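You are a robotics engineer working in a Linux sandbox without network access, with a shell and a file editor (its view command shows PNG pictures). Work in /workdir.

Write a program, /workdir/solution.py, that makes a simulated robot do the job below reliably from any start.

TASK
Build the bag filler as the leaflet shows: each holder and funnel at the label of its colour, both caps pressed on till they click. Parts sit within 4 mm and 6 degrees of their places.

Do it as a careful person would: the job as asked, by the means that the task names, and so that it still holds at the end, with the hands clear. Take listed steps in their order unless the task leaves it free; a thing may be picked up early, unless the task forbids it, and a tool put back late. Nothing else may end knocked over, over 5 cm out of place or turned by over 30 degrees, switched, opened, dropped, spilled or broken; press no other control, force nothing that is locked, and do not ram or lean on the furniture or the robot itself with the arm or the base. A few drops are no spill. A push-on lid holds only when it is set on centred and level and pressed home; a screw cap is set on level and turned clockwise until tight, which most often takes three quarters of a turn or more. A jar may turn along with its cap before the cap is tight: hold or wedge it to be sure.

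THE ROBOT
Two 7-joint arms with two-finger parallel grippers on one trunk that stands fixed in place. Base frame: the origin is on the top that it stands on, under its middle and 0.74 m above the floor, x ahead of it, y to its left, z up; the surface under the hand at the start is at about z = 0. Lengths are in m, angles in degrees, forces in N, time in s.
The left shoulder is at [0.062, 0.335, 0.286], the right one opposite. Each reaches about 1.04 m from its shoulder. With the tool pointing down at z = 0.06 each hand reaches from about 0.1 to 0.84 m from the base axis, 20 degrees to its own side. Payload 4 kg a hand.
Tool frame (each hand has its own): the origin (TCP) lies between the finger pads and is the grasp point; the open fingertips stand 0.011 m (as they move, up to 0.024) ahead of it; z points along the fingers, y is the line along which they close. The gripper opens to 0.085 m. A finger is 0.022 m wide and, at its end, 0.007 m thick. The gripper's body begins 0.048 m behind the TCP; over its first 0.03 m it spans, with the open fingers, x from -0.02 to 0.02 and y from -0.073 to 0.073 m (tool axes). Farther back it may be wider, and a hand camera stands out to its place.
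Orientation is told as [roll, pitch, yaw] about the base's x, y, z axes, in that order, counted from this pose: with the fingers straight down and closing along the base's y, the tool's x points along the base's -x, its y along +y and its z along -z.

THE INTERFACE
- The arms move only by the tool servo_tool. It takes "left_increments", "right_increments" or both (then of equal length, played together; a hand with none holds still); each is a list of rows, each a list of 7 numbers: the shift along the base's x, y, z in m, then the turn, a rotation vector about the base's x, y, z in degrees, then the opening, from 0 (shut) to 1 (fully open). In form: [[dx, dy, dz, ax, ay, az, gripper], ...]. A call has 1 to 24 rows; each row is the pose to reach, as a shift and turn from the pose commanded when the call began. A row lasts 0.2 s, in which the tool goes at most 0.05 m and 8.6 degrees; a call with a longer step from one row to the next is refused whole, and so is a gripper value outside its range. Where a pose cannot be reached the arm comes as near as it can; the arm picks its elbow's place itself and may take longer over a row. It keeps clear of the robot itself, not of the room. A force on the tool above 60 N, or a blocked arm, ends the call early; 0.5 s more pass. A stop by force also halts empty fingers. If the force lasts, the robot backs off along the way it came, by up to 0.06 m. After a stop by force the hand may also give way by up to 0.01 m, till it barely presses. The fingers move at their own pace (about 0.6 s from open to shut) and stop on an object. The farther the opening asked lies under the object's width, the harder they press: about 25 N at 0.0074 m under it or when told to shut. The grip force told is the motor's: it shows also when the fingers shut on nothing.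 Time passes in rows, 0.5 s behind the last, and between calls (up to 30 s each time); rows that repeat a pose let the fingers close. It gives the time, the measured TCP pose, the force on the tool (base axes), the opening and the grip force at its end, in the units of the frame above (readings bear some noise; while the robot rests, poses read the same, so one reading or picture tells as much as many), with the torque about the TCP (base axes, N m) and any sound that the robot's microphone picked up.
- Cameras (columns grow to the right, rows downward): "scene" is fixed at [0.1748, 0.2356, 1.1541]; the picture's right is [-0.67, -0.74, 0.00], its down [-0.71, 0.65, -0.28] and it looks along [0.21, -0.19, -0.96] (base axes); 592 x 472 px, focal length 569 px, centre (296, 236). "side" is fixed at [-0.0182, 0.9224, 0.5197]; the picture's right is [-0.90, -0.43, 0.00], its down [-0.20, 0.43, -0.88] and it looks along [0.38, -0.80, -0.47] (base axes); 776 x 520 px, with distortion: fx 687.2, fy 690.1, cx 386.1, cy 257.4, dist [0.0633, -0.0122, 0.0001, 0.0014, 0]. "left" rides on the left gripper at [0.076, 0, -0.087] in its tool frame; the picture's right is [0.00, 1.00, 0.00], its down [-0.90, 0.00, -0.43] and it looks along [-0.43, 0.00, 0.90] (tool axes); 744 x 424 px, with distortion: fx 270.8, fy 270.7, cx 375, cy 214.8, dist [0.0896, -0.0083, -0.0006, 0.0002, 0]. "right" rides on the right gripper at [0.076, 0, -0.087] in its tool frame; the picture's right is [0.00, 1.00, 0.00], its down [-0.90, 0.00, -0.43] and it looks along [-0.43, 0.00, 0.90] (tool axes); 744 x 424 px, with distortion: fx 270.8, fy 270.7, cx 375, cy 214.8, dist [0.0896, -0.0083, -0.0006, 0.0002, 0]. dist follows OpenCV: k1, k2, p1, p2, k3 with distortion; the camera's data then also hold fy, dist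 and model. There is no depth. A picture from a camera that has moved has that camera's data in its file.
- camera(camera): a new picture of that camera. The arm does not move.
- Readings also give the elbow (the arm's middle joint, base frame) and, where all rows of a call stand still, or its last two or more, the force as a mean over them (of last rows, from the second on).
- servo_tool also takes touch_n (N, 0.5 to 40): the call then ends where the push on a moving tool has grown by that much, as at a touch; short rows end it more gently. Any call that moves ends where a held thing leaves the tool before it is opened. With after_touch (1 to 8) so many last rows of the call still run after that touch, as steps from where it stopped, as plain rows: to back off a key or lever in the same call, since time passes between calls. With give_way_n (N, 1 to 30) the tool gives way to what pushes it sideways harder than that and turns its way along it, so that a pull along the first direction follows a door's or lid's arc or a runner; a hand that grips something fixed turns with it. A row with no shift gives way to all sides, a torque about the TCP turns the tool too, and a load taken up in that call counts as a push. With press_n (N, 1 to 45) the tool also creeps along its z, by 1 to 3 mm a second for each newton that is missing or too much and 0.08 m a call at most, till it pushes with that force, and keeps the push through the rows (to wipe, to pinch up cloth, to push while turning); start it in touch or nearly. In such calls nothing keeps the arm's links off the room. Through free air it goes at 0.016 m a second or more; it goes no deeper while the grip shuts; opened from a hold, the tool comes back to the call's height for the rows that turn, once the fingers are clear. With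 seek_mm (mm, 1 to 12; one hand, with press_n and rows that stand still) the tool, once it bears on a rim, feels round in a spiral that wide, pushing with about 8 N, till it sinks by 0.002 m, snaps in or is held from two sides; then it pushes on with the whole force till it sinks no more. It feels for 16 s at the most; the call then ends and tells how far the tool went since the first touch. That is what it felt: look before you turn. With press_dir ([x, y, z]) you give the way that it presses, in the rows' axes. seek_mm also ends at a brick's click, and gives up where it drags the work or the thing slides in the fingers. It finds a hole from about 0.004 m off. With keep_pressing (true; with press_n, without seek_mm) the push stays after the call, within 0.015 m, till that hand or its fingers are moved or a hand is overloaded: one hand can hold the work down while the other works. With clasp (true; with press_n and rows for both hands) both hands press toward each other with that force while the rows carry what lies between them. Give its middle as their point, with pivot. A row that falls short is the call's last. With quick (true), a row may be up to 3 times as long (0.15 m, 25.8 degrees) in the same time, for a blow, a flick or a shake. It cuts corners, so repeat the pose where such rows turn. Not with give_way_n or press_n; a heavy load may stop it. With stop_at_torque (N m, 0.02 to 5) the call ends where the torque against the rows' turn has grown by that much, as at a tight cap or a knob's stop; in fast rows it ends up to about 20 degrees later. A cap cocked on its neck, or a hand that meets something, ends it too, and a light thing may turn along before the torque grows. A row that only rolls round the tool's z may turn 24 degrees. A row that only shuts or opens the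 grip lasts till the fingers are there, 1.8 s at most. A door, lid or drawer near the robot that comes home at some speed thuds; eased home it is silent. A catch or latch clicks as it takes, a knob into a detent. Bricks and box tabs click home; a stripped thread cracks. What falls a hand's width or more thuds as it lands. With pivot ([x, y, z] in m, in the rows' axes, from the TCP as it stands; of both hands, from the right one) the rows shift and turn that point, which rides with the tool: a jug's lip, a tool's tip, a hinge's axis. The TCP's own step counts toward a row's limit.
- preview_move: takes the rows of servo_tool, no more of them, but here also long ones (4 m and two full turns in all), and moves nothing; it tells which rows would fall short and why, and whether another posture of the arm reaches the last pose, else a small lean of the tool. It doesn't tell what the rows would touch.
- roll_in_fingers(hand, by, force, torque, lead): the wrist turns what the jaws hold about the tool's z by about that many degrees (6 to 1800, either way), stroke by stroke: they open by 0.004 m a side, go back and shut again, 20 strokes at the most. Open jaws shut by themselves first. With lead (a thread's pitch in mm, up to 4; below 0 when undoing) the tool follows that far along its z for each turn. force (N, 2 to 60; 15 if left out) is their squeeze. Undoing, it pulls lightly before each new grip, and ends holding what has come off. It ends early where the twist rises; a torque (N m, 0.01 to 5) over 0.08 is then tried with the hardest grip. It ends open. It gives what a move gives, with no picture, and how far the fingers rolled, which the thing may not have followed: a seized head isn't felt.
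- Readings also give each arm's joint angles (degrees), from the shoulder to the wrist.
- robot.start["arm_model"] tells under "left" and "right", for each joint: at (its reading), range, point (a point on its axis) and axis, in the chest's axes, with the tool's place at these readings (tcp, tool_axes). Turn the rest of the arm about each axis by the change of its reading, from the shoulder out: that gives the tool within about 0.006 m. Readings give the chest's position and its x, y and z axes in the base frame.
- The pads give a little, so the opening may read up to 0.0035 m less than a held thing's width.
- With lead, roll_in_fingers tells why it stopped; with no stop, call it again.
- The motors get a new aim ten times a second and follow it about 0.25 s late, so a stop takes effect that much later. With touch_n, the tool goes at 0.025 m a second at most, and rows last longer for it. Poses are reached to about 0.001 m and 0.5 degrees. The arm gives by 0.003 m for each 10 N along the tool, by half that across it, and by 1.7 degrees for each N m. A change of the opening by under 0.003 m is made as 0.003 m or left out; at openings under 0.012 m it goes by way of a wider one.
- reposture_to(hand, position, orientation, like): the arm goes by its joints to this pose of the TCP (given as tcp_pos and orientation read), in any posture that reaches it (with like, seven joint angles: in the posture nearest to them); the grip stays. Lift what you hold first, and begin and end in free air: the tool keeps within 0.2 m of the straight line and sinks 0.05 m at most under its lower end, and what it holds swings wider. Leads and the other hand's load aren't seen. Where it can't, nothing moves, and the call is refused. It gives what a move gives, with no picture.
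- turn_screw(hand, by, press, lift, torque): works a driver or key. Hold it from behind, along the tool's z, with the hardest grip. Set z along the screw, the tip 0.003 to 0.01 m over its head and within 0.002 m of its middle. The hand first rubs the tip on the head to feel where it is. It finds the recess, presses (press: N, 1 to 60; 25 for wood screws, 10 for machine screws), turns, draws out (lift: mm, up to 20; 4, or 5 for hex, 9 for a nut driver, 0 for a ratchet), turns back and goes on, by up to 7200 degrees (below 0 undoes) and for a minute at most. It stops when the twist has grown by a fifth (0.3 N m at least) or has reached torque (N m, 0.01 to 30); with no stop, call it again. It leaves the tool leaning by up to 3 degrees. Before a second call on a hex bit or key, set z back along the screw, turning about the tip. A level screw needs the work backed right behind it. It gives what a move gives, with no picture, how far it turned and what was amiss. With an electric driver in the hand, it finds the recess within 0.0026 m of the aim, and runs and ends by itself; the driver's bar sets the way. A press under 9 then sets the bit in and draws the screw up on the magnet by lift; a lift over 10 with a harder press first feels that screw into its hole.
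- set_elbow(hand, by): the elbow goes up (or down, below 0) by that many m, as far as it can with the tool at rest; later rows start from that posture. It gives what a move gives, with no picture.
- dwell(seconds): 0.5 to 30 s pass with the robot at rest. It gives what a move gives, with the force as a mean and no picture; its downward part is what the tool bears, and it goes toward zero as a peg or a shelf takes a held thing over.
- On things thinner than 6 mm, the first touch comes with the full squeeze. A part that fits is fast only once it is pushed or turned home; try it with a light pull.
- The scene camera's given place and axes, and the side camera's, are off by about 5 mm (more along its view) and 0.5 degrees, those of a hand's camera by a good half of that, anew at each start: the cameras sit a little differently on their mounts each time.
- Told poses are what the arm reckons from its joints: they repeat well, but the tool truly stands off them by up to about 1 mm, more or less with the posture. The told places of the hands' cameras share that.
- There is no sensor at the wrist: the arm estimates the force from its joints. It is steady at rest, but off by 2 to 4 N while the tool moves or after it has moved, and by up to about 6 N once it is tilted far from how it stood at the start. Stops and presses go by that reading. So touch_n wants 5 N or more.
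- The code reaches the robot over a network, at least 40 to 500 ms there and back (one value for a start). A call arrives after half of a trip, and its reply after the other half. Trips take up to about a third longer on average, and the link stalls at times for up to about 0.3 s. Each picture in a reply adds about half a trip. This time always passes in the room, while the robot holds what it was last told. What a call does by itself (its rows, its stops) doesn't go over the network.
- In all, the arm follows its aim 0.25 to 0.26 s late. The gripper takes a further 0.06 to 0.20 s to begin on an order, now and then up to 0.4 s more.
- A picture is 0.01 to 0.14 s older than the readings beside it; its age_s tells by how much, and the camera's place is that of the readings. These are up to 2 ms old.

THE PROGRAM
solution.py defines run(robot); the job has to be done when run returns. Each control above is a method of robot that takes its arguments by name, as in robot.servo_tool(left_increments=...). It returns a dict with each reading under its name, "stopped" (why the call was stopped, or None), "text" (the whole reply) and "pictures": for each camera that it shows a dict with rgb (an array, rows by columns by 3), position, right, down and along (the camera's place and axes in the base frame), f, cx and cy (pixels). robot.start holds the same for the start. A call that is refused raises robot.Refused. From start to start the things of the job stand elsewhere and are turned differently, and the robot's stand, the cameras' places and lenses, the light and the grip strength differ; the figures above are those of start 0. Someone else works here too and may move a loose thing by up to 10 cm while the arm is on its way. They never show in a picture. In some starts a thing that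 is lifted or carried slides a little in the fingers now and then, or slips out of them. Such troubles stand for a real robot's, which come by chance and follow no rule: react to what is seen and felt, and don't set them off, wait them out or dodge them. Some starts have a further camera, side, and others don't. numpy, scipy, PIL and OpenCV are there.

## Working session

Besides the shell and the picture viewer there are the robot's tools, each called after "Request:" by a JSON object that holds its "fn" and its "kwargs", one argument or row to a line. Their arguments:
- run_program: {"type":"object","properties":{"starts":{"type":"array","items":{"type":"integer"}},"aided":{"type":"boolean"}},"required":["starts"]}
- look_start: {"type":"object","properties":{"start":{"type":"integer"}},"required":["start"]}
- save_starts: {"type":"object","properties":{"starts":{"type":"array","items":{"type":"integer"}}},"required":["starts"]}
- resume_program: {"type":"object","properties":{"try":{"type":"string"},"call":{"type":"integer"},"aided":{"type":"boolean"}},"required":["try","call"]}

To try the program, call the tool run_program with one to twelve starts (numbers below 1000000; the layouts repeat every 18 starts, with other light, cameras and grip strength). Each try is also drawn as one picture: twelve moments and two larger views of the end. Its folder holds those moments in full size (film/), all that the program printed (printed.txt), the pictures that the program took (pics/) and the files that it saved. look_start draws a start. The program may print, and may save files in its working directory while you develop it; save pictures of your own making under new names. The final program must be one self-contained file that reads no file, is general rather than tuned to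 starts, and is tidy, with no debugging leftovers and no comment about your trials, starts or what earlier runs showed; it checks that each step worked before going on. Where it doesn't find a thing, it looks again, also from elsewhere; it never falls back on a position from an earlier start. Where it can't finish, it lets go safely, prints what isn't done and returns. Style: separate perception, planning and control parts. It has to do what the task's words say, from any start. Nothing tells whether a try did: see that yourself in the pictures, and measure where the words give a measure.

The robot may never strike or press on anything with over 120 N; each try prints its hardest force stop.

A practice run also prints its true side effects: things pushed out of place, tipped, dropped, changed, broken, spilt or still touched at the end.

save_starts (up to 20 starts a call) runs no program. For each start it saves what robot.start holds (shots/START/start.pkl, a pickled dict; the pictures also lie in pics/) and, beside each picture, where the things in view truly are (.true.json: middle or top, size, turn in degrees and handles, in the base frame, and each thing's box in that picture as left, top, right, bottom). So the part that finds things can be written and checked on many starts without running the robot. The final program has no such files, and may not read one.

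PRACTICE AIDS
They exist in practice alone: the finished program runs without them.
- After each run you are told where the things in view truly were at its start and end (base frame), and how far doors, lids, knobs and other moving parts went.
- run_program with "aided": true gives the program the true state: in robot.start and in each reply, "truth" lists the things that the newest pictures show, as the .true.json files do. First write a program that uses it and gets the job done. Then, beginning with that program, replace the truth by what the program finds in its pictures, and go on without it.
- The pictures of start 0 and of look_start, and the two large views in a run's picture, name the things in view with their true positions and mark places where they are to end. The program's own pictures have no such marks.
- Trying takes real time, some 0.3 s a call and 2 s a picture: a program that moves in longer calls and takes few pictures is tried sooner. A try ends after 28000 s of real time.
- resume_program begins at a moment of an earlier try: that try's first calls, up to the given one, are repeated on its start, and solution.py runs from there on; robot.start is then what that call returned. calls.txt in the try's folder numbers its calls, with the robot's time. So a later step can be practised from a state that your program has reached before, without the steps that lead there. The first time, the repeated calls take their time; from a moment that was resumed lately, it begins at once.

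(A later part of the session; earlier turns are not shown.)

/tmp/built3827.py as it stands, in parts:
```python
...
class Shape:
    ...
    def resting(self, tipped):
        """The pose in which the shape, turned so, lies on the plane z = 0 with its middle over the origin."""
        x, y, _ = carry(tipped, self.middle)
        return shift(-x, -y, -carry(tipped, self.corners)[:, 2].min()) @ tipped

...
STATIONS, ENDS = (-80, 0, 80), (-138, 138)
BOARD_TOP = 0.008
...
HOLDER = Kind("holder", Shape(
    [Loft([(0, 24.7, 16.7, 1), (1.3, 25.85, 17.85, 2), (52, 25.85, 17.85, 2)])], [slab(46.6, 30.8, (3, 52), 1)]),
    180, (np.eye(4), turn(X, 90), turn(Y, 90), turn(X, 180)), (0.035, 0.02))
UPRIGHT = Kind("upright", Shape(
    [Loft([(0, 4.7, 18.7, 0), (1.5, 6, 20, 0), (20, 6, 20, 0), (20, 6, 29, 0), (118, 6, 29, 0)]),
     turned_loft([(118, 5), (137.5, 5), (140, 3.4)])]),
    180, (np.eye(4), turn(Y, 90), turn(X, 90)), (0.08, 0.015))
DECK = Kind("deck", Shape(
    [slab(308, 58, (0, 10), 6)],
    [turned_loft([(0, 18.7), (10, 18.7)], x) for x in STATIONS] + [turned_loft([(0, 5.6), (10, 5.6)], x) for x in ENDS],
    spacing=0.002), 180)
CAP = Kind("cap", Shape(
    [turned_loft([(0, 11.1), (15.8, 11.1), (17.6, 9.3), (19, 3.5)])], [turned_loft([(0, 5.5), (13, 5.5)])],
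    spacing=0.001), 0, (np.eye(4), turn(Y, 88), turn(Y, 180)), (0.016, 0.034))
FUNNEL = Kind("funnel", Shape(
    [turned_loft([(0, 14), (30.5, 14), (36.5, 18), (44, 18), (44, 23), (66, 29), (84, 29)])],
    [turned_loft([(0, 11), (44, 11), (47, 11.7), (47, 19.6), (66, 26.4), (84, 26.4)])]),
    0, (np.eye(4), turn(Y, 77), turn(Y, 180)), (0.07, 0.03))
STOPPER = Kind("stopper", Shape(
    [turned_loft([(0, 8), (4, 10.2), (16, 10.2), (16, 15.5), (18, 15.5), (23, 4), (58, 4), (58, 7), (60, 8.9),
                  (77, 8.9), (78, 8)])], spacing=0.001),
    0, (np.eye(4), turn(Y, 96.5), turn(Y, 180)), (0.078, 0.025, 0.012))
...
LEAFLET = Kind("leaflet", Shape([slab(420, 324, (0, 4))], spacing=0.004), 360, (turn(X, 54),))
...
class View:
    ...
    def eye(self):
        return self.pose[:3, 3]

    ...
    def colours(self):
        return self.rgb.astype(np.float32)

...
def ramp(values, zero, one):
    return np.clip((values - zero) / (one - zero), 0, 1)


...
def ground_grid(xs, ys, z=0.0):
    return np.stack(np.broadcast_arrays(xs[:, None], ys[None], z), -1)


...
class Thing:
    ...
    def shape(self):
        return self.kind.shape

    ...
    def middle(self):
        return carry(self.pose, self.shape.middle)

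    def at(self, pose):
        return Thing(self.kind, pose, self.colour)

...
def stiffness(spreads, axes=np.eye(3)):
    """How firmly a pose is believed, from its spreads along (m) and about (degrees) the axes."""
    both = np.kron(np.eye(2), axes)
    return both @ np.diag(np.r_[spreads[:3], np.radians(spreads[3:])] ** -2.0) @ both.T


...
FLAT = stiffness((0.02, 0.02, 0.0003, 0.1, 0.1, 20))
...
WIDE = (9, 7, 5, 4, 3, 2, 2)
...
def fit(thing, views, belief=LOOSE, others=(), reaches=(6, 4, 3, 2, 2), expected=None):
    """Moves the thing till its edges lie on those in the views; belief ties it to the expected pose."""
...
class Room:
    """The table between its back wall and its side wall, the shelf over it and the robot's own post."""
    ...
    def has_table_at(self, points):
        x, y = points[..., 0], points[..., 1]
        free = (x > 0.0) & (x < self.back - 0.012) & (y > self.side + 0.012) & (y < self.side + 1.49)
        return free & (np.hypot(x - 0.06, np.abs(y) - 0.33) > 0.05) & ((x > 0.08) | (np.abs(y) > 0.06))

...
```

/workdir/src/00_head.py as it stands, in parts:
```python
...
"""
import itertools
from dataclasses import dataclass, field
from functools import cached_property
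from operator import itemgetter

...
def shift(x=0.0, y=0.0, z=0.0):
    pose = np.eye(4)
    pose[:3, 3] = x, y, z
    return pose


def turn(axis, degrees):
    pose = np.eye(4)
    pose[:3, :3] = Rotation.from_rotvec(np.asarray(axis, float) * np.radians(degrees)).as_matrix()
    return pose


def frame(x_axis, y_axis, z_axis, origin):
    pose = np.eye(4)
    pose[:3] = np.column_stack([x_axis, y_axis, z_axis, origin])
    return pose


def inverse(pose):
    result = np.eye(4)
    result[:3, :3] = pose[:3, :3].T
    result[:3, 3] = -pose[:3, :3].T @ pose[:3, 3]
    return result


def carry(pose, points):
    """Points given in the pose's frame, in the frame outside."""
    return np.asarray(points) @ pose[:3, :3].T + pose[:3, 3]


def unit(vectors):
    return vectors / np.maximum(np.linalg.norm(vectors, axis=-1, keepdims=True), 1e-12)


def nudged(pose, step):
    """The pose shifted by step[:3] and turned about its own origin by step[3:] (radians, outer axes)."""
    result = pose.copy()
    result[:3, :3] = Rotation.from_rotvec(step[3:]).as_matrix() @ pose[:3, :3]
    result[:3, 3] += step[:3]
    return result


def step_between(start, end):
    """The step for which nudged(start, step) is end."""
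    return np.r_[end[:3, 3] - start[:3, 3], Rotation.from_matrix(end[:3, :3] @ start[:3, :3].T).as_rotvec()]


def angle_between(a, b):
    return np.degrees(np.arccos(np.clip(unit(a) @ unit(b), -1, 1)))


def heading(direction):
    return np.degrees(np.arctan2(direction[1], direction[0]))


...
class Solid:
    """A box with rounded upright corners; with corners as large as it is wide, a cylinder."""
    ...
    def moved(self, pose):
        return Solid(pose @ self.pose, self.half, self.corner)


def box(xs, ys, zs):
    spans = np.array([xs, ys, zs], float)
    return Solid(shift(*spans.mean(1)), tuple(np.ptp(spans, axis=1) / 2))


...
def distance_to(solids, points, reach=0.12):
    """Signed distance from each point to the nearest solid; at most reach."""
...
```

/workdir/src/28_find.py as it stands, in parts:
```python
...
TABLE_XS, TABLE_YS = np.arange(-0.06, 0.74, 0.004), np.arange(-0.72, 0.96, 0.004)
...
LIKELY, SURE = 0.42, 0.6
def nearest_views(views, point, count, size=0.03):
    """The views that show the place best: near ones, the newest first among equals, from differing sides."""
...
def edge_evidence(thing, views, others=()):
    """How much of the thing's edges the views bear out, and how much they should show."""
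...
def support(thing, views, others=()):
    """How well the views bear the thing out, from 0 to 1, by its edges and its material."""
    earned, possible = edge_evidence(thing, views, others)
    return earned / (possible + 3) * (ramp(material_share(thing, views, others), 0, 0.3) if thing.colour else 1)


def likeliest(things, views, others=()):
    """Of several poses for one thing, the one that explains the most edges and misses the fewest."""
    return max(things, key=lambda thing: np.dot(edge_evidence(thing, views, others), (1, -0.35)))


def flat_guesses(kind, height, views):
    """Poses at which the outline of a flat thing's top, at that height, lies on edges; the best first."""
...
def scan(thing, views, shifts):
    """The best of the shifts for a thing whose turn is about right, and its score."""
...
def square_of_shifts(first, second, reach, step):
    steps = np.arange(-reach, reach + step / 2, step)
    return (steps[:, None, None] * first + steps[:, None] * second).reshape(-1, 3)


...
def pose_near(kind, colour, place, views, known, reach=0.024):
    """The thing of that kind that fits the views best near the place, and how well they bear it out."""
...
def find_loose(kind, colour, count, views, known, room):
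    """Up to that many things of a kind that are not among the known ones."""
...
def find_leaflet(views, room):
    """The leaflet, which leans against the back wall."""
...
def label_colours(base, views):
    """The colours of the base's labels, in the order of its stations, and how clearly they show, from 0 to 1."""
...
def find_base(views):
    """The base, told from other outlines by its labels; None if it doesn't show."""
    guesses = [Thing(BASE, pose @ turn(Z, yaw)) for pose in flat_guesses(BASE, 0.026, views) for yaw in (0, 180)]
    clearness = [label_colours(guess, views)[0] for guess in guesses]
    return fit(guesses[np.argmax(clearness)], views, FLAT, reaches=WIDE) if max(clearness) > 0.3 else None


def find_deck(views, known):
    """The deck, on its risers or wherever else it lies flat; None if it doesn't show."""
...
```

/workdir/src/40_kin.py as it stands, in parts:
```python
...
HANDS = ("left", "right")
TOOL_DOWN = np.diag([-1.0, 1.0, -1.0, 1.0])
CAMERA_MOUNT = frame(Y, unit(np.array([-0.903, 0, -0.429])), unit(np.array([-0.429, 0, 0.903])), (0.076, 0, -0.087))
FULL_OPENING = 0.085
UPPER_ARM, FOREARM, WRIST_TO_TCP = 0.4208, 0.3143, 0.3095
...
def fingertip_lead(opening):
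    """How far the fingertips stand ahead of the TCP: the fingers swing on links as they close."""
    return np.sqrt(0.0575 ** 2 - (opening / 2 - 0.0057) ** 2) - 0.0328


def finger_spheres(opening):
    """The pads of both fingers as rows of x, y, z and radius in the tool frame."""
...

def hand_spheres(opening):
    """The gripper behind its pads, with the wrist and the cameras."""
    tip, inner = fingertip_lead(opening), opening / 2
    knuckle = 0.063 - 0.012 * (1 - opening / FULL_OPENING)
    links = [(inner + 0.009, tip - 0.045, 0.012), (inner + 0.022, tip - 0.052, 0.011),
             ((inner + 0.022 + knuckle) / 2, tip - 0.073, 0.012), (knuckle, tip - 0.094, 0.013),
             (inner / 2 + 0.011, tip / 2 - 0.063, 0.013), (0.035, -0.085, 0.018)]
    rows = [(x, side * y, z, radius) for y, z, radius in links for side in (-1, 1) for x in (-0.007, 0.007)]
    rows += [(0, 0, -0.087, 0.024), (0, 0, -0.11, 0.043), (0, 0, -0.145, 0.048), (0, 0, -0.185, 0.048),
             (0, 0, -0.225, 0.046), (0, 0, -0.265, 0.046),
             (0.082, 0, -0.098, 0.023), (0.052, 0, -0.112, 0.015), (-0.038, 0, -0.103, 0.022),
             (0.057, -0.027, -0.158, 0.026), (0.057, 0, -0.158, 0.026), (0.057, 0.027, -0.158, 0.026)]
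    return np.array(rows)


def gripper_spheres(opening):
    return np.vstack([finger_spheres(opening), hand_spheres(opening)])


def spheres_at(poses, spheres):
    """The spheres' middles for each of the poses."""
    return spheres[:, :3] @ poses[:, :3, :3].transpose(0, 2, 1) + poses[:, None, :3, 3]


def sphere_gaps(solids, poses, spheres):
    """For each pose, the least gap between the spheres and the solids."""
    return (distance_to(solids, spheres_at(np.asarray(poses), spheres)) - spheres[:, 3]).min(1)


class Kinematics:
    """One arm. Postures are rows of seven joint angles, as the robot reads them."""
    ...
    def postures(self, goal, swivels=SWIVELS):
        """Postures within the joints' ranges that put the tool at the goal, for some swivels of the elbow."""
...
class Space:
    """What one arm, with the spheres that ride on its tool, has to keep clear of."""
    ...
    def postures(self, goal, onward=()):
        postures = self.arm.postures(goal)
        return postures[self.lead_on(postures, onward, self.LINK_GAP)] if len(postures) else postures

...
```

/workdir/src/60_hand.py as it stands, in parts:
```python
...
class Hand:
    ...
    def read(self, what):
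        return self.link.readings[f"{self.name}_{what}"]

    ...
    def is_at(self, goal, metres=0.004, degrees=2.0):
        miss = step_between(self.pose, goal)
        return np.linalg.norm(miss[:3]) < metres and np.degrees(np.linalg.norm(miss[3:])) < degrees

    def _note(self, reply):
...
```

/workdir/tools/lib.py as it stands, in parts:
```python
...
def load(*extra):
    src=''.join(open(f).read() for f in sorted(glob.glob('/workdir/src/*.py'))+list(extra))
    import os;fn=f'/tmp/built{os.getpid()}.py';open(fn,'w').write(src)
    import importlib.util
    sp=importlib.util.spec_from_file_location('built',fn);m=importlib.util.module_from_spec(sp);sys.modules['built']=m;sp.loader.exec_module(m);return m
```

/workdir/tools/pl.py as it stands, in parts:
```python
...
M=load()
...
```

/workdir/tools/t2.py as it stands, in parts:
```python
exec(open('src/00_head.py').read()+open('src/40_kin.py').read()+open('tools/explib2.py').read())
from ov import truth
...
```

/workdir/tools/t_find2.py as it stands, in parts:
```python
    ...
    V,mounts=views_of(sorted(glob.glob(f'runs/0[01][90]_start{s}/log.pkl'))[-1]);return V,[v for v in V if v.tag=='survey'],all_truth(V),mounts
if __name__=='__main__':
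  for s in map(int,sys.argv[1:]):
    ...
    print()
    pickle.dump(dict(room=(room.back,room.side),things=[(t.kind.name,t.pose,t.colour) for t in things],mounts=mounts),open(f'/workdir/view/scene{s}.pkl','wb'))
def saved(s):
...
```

```bash
cd /workdir && python3 - <<'E'
p='src/00_head.py';s=open(p).read()
s=s.replace("from functools import cached_property\nfrom operator import itemgetter","from functools import cache, cached_property\nfrom operator import attrgetter, itemgetter")
s=s.replace("import itertools\nfrom dataclasses import dataclass, field","import itertools\nfrom collections import Counter\nfrom dataclasses import dataclass, replace")
s=s.replace('''def heading(direction):''','''def apart(a, b):
    """How far two poses lie apart, in m and in degrees."""
    step = step_between(a, b)
    return np.linalg.norm(step[:3]), np.degrees(np.linalg.norm(step[3:]))


def are_near(a, b, metres, degrees):
    return bool(np.all(np.less(apart(a, b), (metres, degrees))))


def levelled(pose):
    """The pose with its z upright."""
    return nudged(pose, np.r_[0, 0, 0, unit(np.cross(pose[:3, 2], Z)) * np.radians(angle_between(pose[:3, 2], Z))])


def heading(direction):''')
open(p,'w').write(s)

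p='src/28_find.py';s=open(p).read()
s=s.replace('''    """Of several poses for one thing, the one that explains the most edges and misses the fewest."""
    return max(things, key=lambda thing: np.dot(edge_evidence(thing, views, others), (1, -0.35)))
''','''    """Of several poses for one thing, the one that explains the most edges and misses the fewest; upright in doubt."""
    def merit(thing):
        earned, possible = edge_evidence(thing, views, others)
        return earned * (1 + 0.04 * thing.pose[2, 2]) - 0.35 * possible
    return max(things, key=merit)
''')
open(p,'w').write(s)

p='src/40_kin.py';s=open(p).read()
s=s.replace('''def hand_spheres(opening):''','''def finger_corners(opening):
    return np.array([(x, side * (opening / 2 + out), fingertip_lead(opening), 0)
                     for side in (-1, 1) for out in (0, 0.007) for x in (-0.011, 0.011)])


def hand_spheres(opening):''')
open(p,'w').write(s)

p='src/60_hand.py';s=open(p).read()
s=s.replace('''        miss = step_between(self.pose, goal)
        return np.linalg.norm(miss[:3]) < metres and np.degrees(np.linalg.norm(miss[3:])) < degrees
''','''        return are_near(self.pose, goal, metres, degrees)
''')
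open(p,'w').write(s)
E
cat > src/32_scene.py <<'E'


# ======================================================================================================
# Perception: the state of the job
# ======================================================================================================

RESTING = stiffness((0.01, 0.01, 0.0005, 0.7, 0.7, 10))
DOUBTFUL = 0.27


@dataclass(eq=False)
class Slot:
    """A place in the filler: its pose on the base, how far its part goes in, and the slot whose part takes it."""
    name: str
    kind: Kind
    colour: str
    pose: np.ndarray
    depth: float
    host: "Slot" = None

    def takes(self, thing):
        return (thing.kind, thing.colour) == (self.kind, self.colour)


def leaflet_steps(colours):
    """The slots, step by step as the leaflet fills them, for labels of these colours."""
    stations = [(x / 1000, colour) for x, colour in zip(STATIONS, colours)]
    ends = [(x / 1000, name) for x, name in zip(ENDS, ("first", "second"))]
    holders = [Slot(f"{colour} holder", HOLDER, colour, shift(x, 0, 0.018), 0.008) for x, colour in stations]
    uprights = [Slot(f"{name} upright", UPRIGHT, "brown", shift(x, 0, 0.006), 0.02) for x, name in ends]
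    deck = Slot("deck", DECK, "", shift(z=0.124), 0.022)
    caps = [Slot(f"{name} cap", CAP, "black", shift(x, 0, 0.134), 0.012, deck) for x, name in ends]
    funnels = [Slot(f"{colour} funnel", FUNNEL, colour, shift(x, 0, 0.09), 0.044, deck) for x, colour in stations]
    stoppers = [Slot(f"stopper of the {funnel.name}", STOPPER, "white", funnel.pose @ shift(z=0.031), 0.016, funnel)
                for funnel in funnels]
    return [holders, uprights, [deck], caps, funnels, stoppers]


def spins(kind):
    """The turns about its own axis that leave a thing looking the same."""
    return np.array([turn(Z, degrees) for degrees in range(0, 360, kind.period or 15)])


def misfit(thing, pose):
    """How far the thing is from a pose, in m and in degrees, whatever its spin."""
    local = inverse(pose) @ thing.pose
    period = thing.kind.period
    spin = abs((heading(local[:, 0]) + period / 2) % period - period / 2) if period else 0
    return np.linalg.norm(thing.middle - carry(pose, thing.shape.middle)), max(angle_between(local[:3, 2], Z), spin)


def rested(thing):
    """The thing set level, and down on the table or a board, where it nearly is so."""
    centring = shift(*thing.shape.middle)
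    if angle_between(thing.pose[:3, 2], Z) < 4:
        thing.pose = levelled(thing.pose @ centring) @ inverse(centring)
    lowest = carry(thing.pose, thing.shape.corners)[:, 2].min()
    drop = min(lowest, lowest - BOARD_TOP, key=abs)
    if abs(drop) < 0.003:
        thing.pose = shift(z=-drop) @ thing.pose
    return thing


def followed(thing, views, belief, others, reach=0.006):
    """The thing as the views show it near its pose, and how well they bear it out."""
    seen = thing.at(scan(thing, views, square_of_shifts(X, Y, reach, 0.001))[1])
    plain = fit(thing.at(thing.pose), views, belief, others, (4, 3, 2, 2))
    seen = likeliest([plain, fit(seen, views, belief, others, (4, 3, 2, 2), thing.pose)], views, others)
    return support(seen, views, others), seen


def seen_in_hand(thing, view):
    """The held thing as the view shows it, and how well. Between the pads it can only slide and pitch."""
    across, axes = view.tool[:3, 1], view.tool[:3, :3]
    firm = fit(thing.at(thing.pose), [view], stiffness((0.003, 0.001, 0.0008, 0.7, 2, 0.7), axes))
    pads, shifts = shift(*view.tool[:3, 3]), square_of_shifts(axes[:, 0], axes[:, 2], 0.018, 0.001)
    guesses = [scan(thing.at(pads @ turn(across, pitch) @ inverse(pads) @ thing.pose), [view], shifts)
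               for pitch in range(-32, 33, 4)]
    slid = [fit(thing.at(pose), [view], stiffness((0.01, 0.001, 0.01, 0.7, 10, 0.7), axes))
            for _, pose in sorted(guesses, key=itemgetter(0))[-3:]]
    slid = likeliest(slid, [view])
    return max((support(firm, [view]) + 0.03, firm), (support(slid, [view]), slid), key=itemgetter(0))


class Scene:
    """Where everything is, as far as the pictures have shown it."""

    def __init__(self, room, base, views):
        self.room, self.base = room, base
        self.steps = leaflet_steps(label_colours(base, views)[1])
        self.slots = [slot for step in self.steps for slot in step]
        self.loose, self.seated, self.fixtures = [], {}, []
        self.find_fixtures(views)

    @property
    def things(self):
        return [self.base, *self.fixtures, *self.loose, *self.seated.values()]

    def others(self, thing):
        return [other for other in self.things if other is not thing]

    def part_in(self, slot):
        return Thing(slot.kind, self.base.pose @ slot.pose, slot.colour)

    def move_base(self, pose):
        for part in self.seated.values():
            part.pose = pose @ inverse(self.base.pose) @ part.pose
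        self.base.pose = pose

    def open_slots(self):
        """The empty slots of the first step that has any."""
        return next(filter(None, ([slot for slot in step if slot not in self.seated] for step in self.steps)), [])

    def missing(self):
        """How many parts of each kind and colour are neither in their slots nor known elsewhere."""
        wanted = Counter((slot.kind, slot.colour) for slot in self.slots if slot not in self.seated)
        return wanted - Counter((thing.kind, thing.colour) for thing in self.loose)

    def is_gone(self, thing, views, held=()):
        """Whether the views show the thing's place well, and not the thing."""
        views, others = nearest_views(views, thing.middle, 4) if views else [], [*self.others(thing), *held]
        if edge_evidence(thing, views, others)[1] < 25 or support(thing, views, others) > DOUBTFUL:
            return False
        return followed(thing, views, RESTING, others, 0.003)[0] < LIKELY

    def find_fixtures(self, views):
        boards = [fit(Thing(kind, pose), views, FLAT, [self.base])
                  for kind in BOARDS for pose in flat_guesses(kind, BOARD_TOP, views)[:1]]
        self.fixtures = [*boards, find_leaflet(views, self.room)]

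    def revise(self, views):
        """Forgets the parts that the views show to be gone, and looks in them for all that are missing."""
        if self.is_gone(self.base, views):
            self.move_base((find_base(views) or self.base).pose)
        self.loose = [thing for thing in self.loose if not self.is_gone(thing, views)]
        self.seated = {slot: part for slot, part in self.seated.items() if not self.is_gone(part, views)}
        missing = self.missing()
        for kind, colour in sorted(missing, key=lambda part: (DECK, UPRIGHT, FUNNEL, HOLDER, CAP, STOPPER).index(part[0])):
            found = [find_deck(views, self.things)] if kind is DECK else \
                find_loose(kind, colour, missing[kind, colour], views, self.things, self.room)
            self.loose += [rested(thing) for thing in found if thing]

    def identify(self, thing, views):
        """Works out anew, from close views, how a loose thing rests. It is forgotten if they don't show it."""
        others = self.others(thing)
        guesses = [fit(thing.at(thing.pose), views, others=others, reaches=WIDE)]
        if thing.colour:
            guesses.append(pose_near(thing.kind, thing.colour, thing.middle, views, others, 0.012)[1] or guesses[0])
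        seen = likeliest(guesses, views, others)
        if support(seen, views, others) > LIKELY:
            thing.pose = rested(seen).pose
        else:
            self.loose.remove(thing)
E
cat > src/50_plan.py <<'E'


# ======================================================================================================
# Planning: grasps and transfers
# ======================================================================================================

PARKED = {"left": np.array([-60.0, -12, 0, 124, 0, 68, 0]), "right": np.array([-15.0, -12, 0, 124, 0, 68, 0])}
SIDE_PADDING, LEAST_GAP, TRAVEL_GAP = 0.0018, 0.0012, 0.018
FINGER_ROOMS = (0.01, 0.006, 0.0035)
MOST_TILT = 68


@dataclass(eq=False)
class Grip:
    """The tool's pose in the frame of the thing that it holds, the thing's width there, and how poor a hold it is."""
    tool: np.ndarray
    width: float
    cost: float = 0.0


def grips_about(point, width, bites, cost=0.0, turned=np.eye(4)):
    """Grips from all round the y axis through a point, the fingertips so far past it (mm; the best first)."""
    return [Grip(shift(*np.divide(point, 1000)) @ turned @ turn(Y, pitch) @ TOOL_DOWN
                 @ shift(z=bite / 1000 - fingertip_lead(width / 1000)), width / 1000, cost + 0.4 * rank)
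            for rank, bite in enumerate(bites) for pitch in range(-165, 181, 15)]


GRIPS = {
    HOLDER: grips_about((0, 0, 26), 35.7, (-4, -10, -15)) + grips_about((0, 0, 26), 51.7, (-4, -8), 0.2, turn(Z, 90)),
    UPRIGHT: grips_about((0, 0, 105), 12, (8,), 0, turn(Z, 90)) + grips_about((0, 0, 100), 58, (8, 4), 0.6),
    DECK: [grip for x in (0, 20, -20, 40, -40) for grip in grips_about((x, 0, 5), 58, (9, 3.5), abs(x) / 30)],
    CAP: grips_about((0, 0, 9), 22.2, (5.5, 3)) + grips_about((0, 0, 11), 22.2, (2, 0), 0.8)
    + grips_about((0, 0, 9.5), 19, (4, 0), 1.5, turn(X, 90)),
    FUNNEL: grips_about((0, 0, 75), 58, (11, 6)),
    STOPPER: grips_about((0, 0, 68.5), 17.8, (8.5, 4)) + grips_about((0, 0, 64), 17.8, (2, 0, -2), 0.8)
    + grips_about((0, 0, 17), 31, (6,), 1.5),
}
SLOT_TILTS = {HOLDER: 50, UPRIGHT: 35, DECK: 35, CAP: 20, FUNNEL: 62, STOPPER: 62}


@cache
def close_solids(kind):
    """Solids that wrap a thing closely, in its own frame."""
    if kind is LEAFLET:
        return [box((-0.222, 0.222), (-0.168, 0.168), (-0.1, 0.009))]
    solids = []
    for body in kind.shape.bodies:
        for low, high in itertools.pairwise(body.rings):
            layers = np.linspace(low, high, int(abs(high[1] - low[1]) / 0.0045) + 2) if high[0] > low[0] else []
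            for a, b in itertools.pairwise(layers):
                half_x, half_y, corner = np.maximum(a, b)[1:] + SIDE_PADDING
                solids.append(Solid(shift(*body.middle[:2], (a[0] + b[0]) / 2), (half_x, half_y, (b[0] - a[0]) / 2), corner))
    return solids


@cache
def rough_solids(kind):
    """One solid round the whole thing."""
    if kind is LEAFLET:
        return close_solids(kind)
    half = (kind.shape.high - kind.shape.low) / 2
    return [Solid(shift(*kind.shape.middle), tuple(half), 0 if kind.period else half[0])]


def solids_of(things, wrap):
    return [solid.moved(thing.pose) for thing in things for solid in wrap(thing.kind)]


def load_spheres(kind, grip):
    """Spheres on the skin of a held thing, in the tool frame."""
    points = kind.shape.points[np.unique(np.round(kind.shape.points / 0.014), axis=0, return_index=True)[1]]
    return np.insert(carry(inverse(grip.tool), points), 3, 0.003, axis=1)


@cache
def working_spheres(opening):
    """The gripper for work at close quarters: exact at the fingertips, with some allowance farther back."""
    return np.vstack([finger_corners(opening), finger_spheres(opening), hand_spheres(opening) + [0, 0, 0, 0.002]])


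def tilts_of(tools):
    return np.degrees(np.arccos(np.clip(-tools[..., 2, 2], -1, 1)))


@dataclass(eq=False)
class Stance:
    """How a hand takes or sets a thing. Empty, it comes or goes back along its fingers; loaded, it rises or sinks."""
    hand: str
    grip: Grip
    thing: Thing
    spin: np.ndarray
    cost: float
    opening: float = 0.0
    back: float = 0.0
    rise: float = 0.0

    @property
    def tool(self):
        return self.thing.pose @ self.spin @ self.grip.tool

    @property
    def hover(self):
        return self.tool @ shift(z=-self.back)

    @property
    def above(self):
        return shift(z=self.rise) @ self.tool


class Planner:
    """Plans for one arm at a time, the other being parked."""

    def __init__(self, scene, without=None, chance=None):
        self.scene, self.chance = scene, chance
        self.arms = {hand: Kinematics(hand) for hand in HANDS}
        things = scene.others(without)
        self.close = scene.room.solids + [arm.column for arm in self.arms.values()] + solids_of(things, close_solids)
        self.rough = scene.room.solids + solids_of(things, rough_solids)

    def _space(self, hand):
        idle = other_hand(hand)
        return Space(self.arms[hand], self.rough + self.arms[idle].solids(PARKED[idle]), gripper_spheres(FULL_OPENING))

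    def _drafts(self, hand, thing, grip, most_tilt):
        """The stances in which the closed gripper is clear and the wrist within reach; the cheapest first."""
        turns = spins(thing.kind)
        tools = thing.pose @ turns @ grip.tool
        to_wrist = tools[:, :3, 3] - WRIST_TO_TCP * tools[:, :3, 2] - self.arms[hand].shoulder
        spans, tilts = np.linalg.norm(to_wrist, axis=1), tilts_of(tools)
        chosen = np.flatnonzero((tilts < most_tilt) & (spans > 0.235) & (spans < 0.73))
        if not len(chosen):
            return []
        tools, spheres = tools[chosen], working_spheres(grip.width)
        gaps = distance_to(self.close, spheres_at(tools, spheres), 0.06) - spheres[:, 3]
        sight = np.linspace((0.015, 0, 0), CAMERA_MOUNT[:3, 3] - 0.08 * Z, 8)
        costs = (tilts[chosen] / 25 + 2 * ramp(spans[chosen], 0.66, 0.73) + 0.5 * ramp(spans[chosen], 0.28, 0.235)
                 + 0.3 * (1 - (unit(to_wrist[chosen] * [1, 1, 0]) * tools[:, :3, 0]).sum(1))
                 + ramp(gaps[:, spheres[:, 2] < fingertip_lead(grip.width) - 0.015].min(1), 0.025, 0)
                 + (distance_to(self.close, spheres_at(tools, sight), 0.01).min(1) < 0))
        if self.chance:
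            costs += self.chance.uniform(0, 1.5, len(costs))
        return [Stance(hand, grip, thing, turns[chosen[index]], costs[index])
                for index in np.argsort(costs) if gaps[index].min() > LEAST_GAP]

    def _way_out(self, poses, spheres, close, rough, load=np.zeros((0, 4))):
        """The index of the first of the poses, from the fifth on, that is in free air; None if the way is barred."""
        free = sphere_gaps(rough, poses, np.vstack([spheres, load])) > TRAVEL_GAP + 0.002
        end = 4 + np.argmax(free[4:])
        return end if free[end] and sphere_gaps(close, poses[:end], spheres).min() > LEAST_GAP else None

    def _completed(self, stance):
        """The stance with its opening and its ways in and out; None if there are none or the arm can't go them."""
        tool, grip, thing, distances = stance.tool, stance.grip, stance.thing, np.arange(0, 0.2, 0.01)
        space = self._space(stance.hand)
        close, rough = self.close + solids_of([thing], close_solids), space.solids + solids_of([thing], rough_solids)
        for rank, room in enumerate(FINGER_ROOMS):
            opening = min(grip.width + 2 * room, FULL_OPENING)
            spheres = working_spheres(opening)
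            if sphere_gaps(self.close, [tool], spheres[spheres[:, 3] > 0.004])[0] < room / 3 and room > FINGER_ROOMS[-1]:
                continue
            back = self._way_out([tool @ shift(z=-distance) for distance in distances], spheres, close, rough)
            if back:
                break
        else:
            return None
        rise = self._way_out([shift(z=distance) @ tool for distance in distances], working_spheres(grip.width),
                             self.close, space.solids, load_spheres(thing.kind, grip))
        if not rise:
            return None
        stance = replace(stance, cost=stance.cost + 0.25 * rank, opening=opening,
                         back=max(distances[back], 0.07), rise=distances[rise])
        return stance if len(space.postures(stance.hover, [tool, stance.above, tool])) else None

    def _best(self, drafts, most_cost=np.inf):
        best = None
        for draft in drafts:
            if draft.cost >= (best.cost if best else most_cost):
                break
            best = min(filter(None, (best, self._completed(draft))), key=attrgetter("cost"), default=None)
        return best

    def setting(self, hand, grip, goal, most_tilt=MOST_TILT):
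        """The stance in which the hand sets what it holds at the goal; None if there is none."""
        return self._best(self._drafts(hand, goal, grip, most_tilt))

    def transfer(self, thing, goal, most_tilt=MOST_TILT, hands=HANDS):
        """The cheapest pair of stances that takes the thing to the goal in one grip; None if there is none."""
        options = []
        for hand, grip in itertools.product(hands, GRIPS[thing.kind]):
            settings = self._drafts(hand, goal, grip, most_tilt)
            takings = settings and self._drafts(hand, thing, grip, MOST_TILT)
            if takings:
                options.append((grip.cost + takings[0].cost + settings[0].cost, takings, settings))
        best, least = None, np.inf
        for bound, takings, settings in sorted(options, key=itemgetter(0)):
            if bound >= least:
                break
            taking = self._best(takings, least - bound + takings[0].cost)
            setting = taking and self._best(settings, least - taking.grip.cost - taking.cost)
            if setting:
                best, least = (taking, setting), taking.grip.cost + taking.cost + setting.cost
        return best

    def free_spots(self, thing, hand, count=3):
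        """Places on the table or a board where the thing has room, well within the hand's reach; the best first."""
        spots = np.vstack([ground_grid(TABLE_XS[::4], TABLE_YS[::4], z).reshape(-1, 3) for z in (0, BOARD_TOP)])
        reaches = np.linalg.norm((spots - self.arms[hand].shoulder)[:, :2], axis=1)
        spots = spots[self.scene.room.has_table_at(spots) & (spots[:, 0] > 0.12) & (np.abs(reaches - 0.43) < 0.2)]
        radius = np.ptp(thing.shape.corners, axis=0).max() / 2 + 0.012
        patch = square_of_shifts(X, Y, radius, radius / 3)
        patches = spots[:, None] + patch[np.linalg.norm(patch, axis=1) < 1.1 * radius]
        spots = spots[(distance_to(self.close, patches + 0.003 * Z).min(1) > 0.002)
                      & (distance_to(self.close, patches - 0.003 * Z).max(1) < 0)]
        merits = (np.minimum(distance_to(self.close, spots + 0.05 * Z), 0.04) + distance_to(self.close, spots + 0.12 * Z)
                  - 0.3 * np.abs(np.linalg.norm((spots - self.arms[hand].shoulder)[:, :2], axis=1) - 0.38)
                  - 0.05 * np.linalg.norm(spots - thing.middle, axis=1))
        chosen = []
        for spot in spots[np.argsort(-merits)]:
            if len(chosen) < count and all(np.linalg.norm(spot - other) > 0.08 for other in chosen):
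                chosen.append(spot)
        return chosen

    def rests(self, thing, hand, tip):
        """The thing, resting in that way, at free spots and with several headings."""
        yaws = range(0, thing.kind.period or 1, 45) if abs(tip[2, 2]) > 0.9 else range(0, 360, 45)
        return [thing.at(shift(*spot) @ turn(Z, yaw) @ thing.shape.resting(tip))
                for spot in self.free_spots(thing, hand) for yaw in yaws]

    def detour(self, thing, goal, most_tilt, stops=1):
        """A transfer to a free spot, from which the thing gets to the goal with so many stops in all."""
        for hand, tip in itertools.product(sorted(HANDS, key=lambda hand: np.linalg.norm(
                self.arms[hand].shoulder - thing.middle)), thing.kind.tips[:-1][:2] or thing.kind.tips):
            for rest in self.rests(thing, hand, tip):
                first = self.transfer(thing, rest, hands=[hand])
                if first and (self.detour(rest, goal, most_tilt, stops - 1) if stops > 1
                              else self.transfer(rest, goal, most_tilt)):
                    return first
        return None


def other_hand(hand):
    return HANDS[hand == "left"]


def viewpoints(target, distances, bearing):
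    """Tool poses from which the hand's camera sees the target, from about that bearing; the best first."""
    sight = carry(CAMERA_MOUNT @ turn(X, 10), Z) - CAMERA_MOUNT[:3, 3]
    choices = sorted(itertools.product(distances, (0, 20, -20, 40, -40), (10, 0, 25, -15)),
                     key=lambda choice: 300 * choice[0] + abs(choice[1]) + abs(choice[2] - 10))
    return [shift(*target) @ turn(Z, bearing + 180 + aside) @ turn(Y, -lean) @ TOOL_DOWN
            @ shift(*-(CAMERA_MOUNT[:3, 3] + distance * sight)) for distance, aside, lean in choices]
E
cat > tools/t_plan.py <<'E'
from t_find2 import *
def scene_of(s):
    d=pickle.load(open(f'/workdir/view/scene{s}.pkl','rb'))
    K={k.name:k for k in vars(M).values() if isinstance(k,M.Kind)};things=[M.Thing(K[n],p,c) for n,p,c in d['things']]
    sc=M.Scene.__new__(M.Scene);sc.room=M.Room(*d['room']);sc.base=things[0];sc.steps=M.leaflet_steps(M.COLOURS);sc.slots=[x for st in sc.steps for x in st]
    sc.fixtures=[t for t in things if t.kind in (*M.BOARDS,M.LEAFLET)];sc.loose=[M.rested(t) for t in things[1:] if t not in sc.fixtures];sc.seated={}
    return sc
def desc(tr):
    a,b=tr;return f"{a.hand[0]}{M.GRIPS[a.thing.kind].index(a.grip)//24}:{M.tilts_of(a.tool):.0f}/{M.tilts_of(b.tool):.0f} o{(a.opening-a.grip.width)*500:.0f}/{(b.opening-a.grip.width)*500:.0f}"
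if __name__=='__main__':
  for s in map(int,sys.argv[1:]):
    sc=scene_of(s);out=[];T0=time.time()
    for slot in sc.slots:
        t0=time.time();thing=[t for t in sc.loose if slot.takes(t)][0];goal=sc.part_in(slot);txt=''
        tilt=M.angle_between(thing.pose[:3,2],M.Z)
        for i in range(4):
            P=M.Planner(sc,thing);tr=P.transfer(thing,goal,M.SLOT_TILTS[slot.kind])
            if tr: txt+=desc(tr);break
            tr=P.detour(thing,goal,M.SLOT_TILTS[slot.kind]) or P.detour(thing,goal,M.SLOT_TILTS[slot.kind],2)
            if not tr: txt+='FAIL'+str(thing.middle.round(3));break
            thing.pose=tr[1].thing.pose;txt+=desc(tr)+f'>{thing.middle[:2].round(2)}t{M.angle_between(thing.pose[:3,2],M.Z):.0f}> '
        sc.loose.remove(thing);sc.seated[slot]=goal
        if not (txt[1:]=='0:0/0 o10/10' or txt[1:]=='1:0/0 o10/10') or time.time()-t0>5: out.append(f"{slot.kind.name[0]}{slot.colour[:1]}[{tilt:.0f}] {txt}"+(f' {time.time()-t0:.0f}s' if time.time()-t0>3 else ''))
    print('==',s,f'{time.time()-T0:.0f}s',' | '.join(out),flush=True)
E
export OMP_NUM_THREADS=1; timeout 500 python3 tools/t_plan.py 0 1 2 3 4 5 6 7 8 > /tmp/a.txt 2>&1 & timeout 500 python3 tools/t_plan.py 9 10 11 12 14 15 16 13 17 > /tmp/b.txt 2>&1; wait; cat /tmp/a.txt /tmp/b.txt
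```

```text
== 0 14s hr[15] r0:30/45 o10/10 | hg[12] l0:9/15 o10/10 | cb[0] l3:15/15 o10/10 | sw[0] l0:15/15 o10/10 6s | sw[0] r0:15/15 o10/10 3s
== 1 11s cb[0] l1:15/15 o10/10 | sw[0] l0:15/15 o10/10 6s
== 2 18s hr[0] r0:15/15 o10/10 | cb[23] l0:23/0 o10/10 | sw[0] r0:15/15 o10/10 4s | sw[0] l0:15/15 o10/10 6s | sw[97] r1:9/9 o10/10>[ 0.42 -0.45]t96> l3:51/45 o10/10 6s
== 3 13s hr[0] r0:30/30 o10/10 | hy[0] l2:0/0 o10/10 | hg[0] l3:0/0 o10/10 | cb[0] l1:15/15 o10/10 | cb[0] l1:15/15 o10/10 | sw[0] l0:15/15 o10/10 6s | sw[97] r1:7/7 o10/10>[ 0.37 -0.54]t96> r3:37/60 o10/10 4s
== 4 7s hr[15] r0:17/15 o10/10 | sw[97] l3:37/60 o10/10 | sw[0] r0:15/15 o10/10 3s
== 5 16s hr[91] r3:46/45 o10/10 | hg[0] r0:15/15 o10/10 | fy[78] r0:18/60 o10/10 | sw[0] r0:15/15 o10/10 5s | sw[0] l0:15/15 o10/10 4s | sw[0] r0:15/15 o10/10 4s
== 6 8s hr[16] r0:29/45 o10/10 | hg[13] l0:11/15 o10/10
== 7 26s hr[0] r0:15/15 o10/10 | hg[0] l3:0/0 o10/10 | d[0] l4:0/0 o10/10 | cb[0] l1:15/15 o10/10 | cb[85] l2:45/45 o10/10>[0.28 0.64]t0> l0:0/0 o10/10 | fy[77] r0:17/60 o10/10 | sw[0] l0:15/15 o10/10 7s | sw[0] l0:15/15 o10/10 11s
== 8 15s hr[0] r3:15/15 o10/10 | hg[0] r3:15/15 o10/10 | cb[0] l1:15/15 o10/10 | sw[0] r0:15/15 o10/10 | sw[0] r0:15/15 o10/10 6s
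== 9 16s hr[0] r3:0/0 o10/10 | ub[0] l0:15/15 o10/10 | cb[0] l1:15/15 o10/10 | sw[0] l0:15/15 o10/10 6s | sw[0] l0:15/15 o10/10 5s
== 10 16s hr[11] r0:25/15 o10/10 | hg[0] l0:15/15 o10/10 | fy[77] r0:17/60 o10/10 | sw[0] r0:15/15 o10/10 | sw[96] r1:9/9 o10/10>[ 0.4 -0.5]t96> l3:51/45 o10/10 9s
== 11 23s hr[0] r3:15/15 o10/10 | hy[0] l3:0/0 o10/10 | hg[0] r0:15/15 o10/10 | cb[0] l1:15/15 o10/10 | sw[0] r0:15/15 o10/10 4s | sw[97] r5:38/38 o10/10>[0.2  0.02]t96> l3:37/60 o10/10 11s | sw[0] r0:15/15 o10/10 5s
== 12 56s ub[0] l0:15/15 o10/10 | cb[86] l1:30/2 o10/10>[0.23 0.67]t88> l2:45/45 o10/10>[0.23 0.67]t0> l0:0/0 o10/10 46s | sw[0] r0:15/15 o10/10 4s
== 14 41s hr[0] FAIL[ 0.198 -0.319  0.034] 28s | sw[0] r0:15/15 o10/10 | sw[97] r1:9/9 o10/10>[ 0.44 -0.42]t96> r3:37/60 o10/10 6s
== 15 20s hy[0] r0:15/15 o3/10 | hg[0] r0:30/30 o10/10 | sw[0] r0:15/15 o10/10 4s | sw[0] r0:15/15 o10/10 7s | sw[0] r0:15/15 o10/10 4s
== 16 16s hr[0] r3:15/15 o10/10 | hg[4] l0:4/0 o10/10 | d[0] l0:0/0 o6/10 | sw[0] r0:15/15 o10/10 5s | sw[0] l0:15/15 o10/10 6s | sw[0] r0:30/30 o10/10
== 13 34s hr[13] r1:25/15 o10/10 | hg[0] l0:15/15 o10/10 | d[0] l4:0/0 o10/10 | cb[0] l1:15/15 o10/10 | cb[177] l1:62/47 o10/10>[0.13 0.7 ]t88> l2:45/45 o10/10>[0.13 0.7 ]t0> l0:0/0 o10/10 25s | fr[77] r0:2/2 o10/10>[ 0.42 -0.46]t77> r0:17/60 o10/10 | sw[0] r0:15/15 o10/10 | sw[0] r0:15/15 o10/10
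== 17 52s hr[0] r1:15/15 o10/10 | hy[90] r0:45/45 o10/10 | hg[0] r3:15/15 o10/10 | cb[178] FAIL[0.436 0.563 0.013] 36s | fr[77] r0:13/13 o10/10>[ 0.4 -0.5]t77> r0:32/45 o10/10 3s | sw[0] l0:15/15 o10/10 3s | sw[0] l0:15/15 o10/10 5s | sw[0] r0:15/15 o10/10
```

```bash
cd /workdir && cat > tools/t_b.py <<'E'
from t_plan import *
sc=scene_of(14);slot=sc.slots[0];thing=[t for t in sc.loose if slot.takes(t)][0]
print(thing.pose.round(3),[(t.kind.name,t.middle.round(3)) for t in sc.loose if np.linalg.norm(t.middle-thing.middle)<0.16])
P=M.Planner(sc,thing)
for h in M.HANDS:
  for i,g in enumerate(M.GRIPS[M.HOLDER]):
    if i//24 in (0,3):
      for d in P._drafts(h,thing,g,68):
        sp=P._space(h);q=sp.arm.postures(d.tool)
        print(h,i//24,round(M.tilts_of(d.tool)),d.tool[:3,2].round(2),d.tool[:3,0].round(1),round(d.cost,1),len(q),len(sp.postures(d.tool)),len(sp.postures(d.tool@M.shift(z=-0.07),[d.tool])),len(sp.postures(M.shift(z=0.06)@d.tool,[d.tool])),bool(P._completed(d)))
E
python3 tools/t_b.py
```

```text
[[-0.646 -0.763 -0.     0.198]
 [ 0.763 -0.646  0.    -0.319]
 [-0.     0.     1.     0.008]
 [ 0.     0.     0.     1.   ]] [('holder', array([ 0.198, -0.319,  0.034])), ('holder', array([ 0.221, -0.228,  0.034])), ('stopper', array([ 0.265, -0.309,  0.047]))]
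left 0 15 [ 0.17 -0.2  -0.97] [-0.6  0.7 -0.3] 1.8 10 0 0 0 False
left 0 0 [ 0. -0. -1.] [ 0.6 -0.8  0. ] 0.9 17 0 0 0 False
left 0 0 [ 0. -0. -1.] [-0.6  0.8 -0. ] 1.4 11 0 0 0 False
left 0 15 [ 0.17 -0.2  -0.97] [ 0.6 -0.7  0.3] 1.3 17 0 0 0 False
left 3 15 [-0.2  -0.17 -0.97] [ 0.7  0.6 -0.3] 1.6 17 0 0 0 False
left 3 0 [ 0. -0. -1.] [ 0.8  0.6 -0. ] 1.3 17 0 0 0 False
left 3 15 [-0.2  -0.17 -0.97] [-0.7 -0.6  0.3] 1.4 17 0 0 0 False
```

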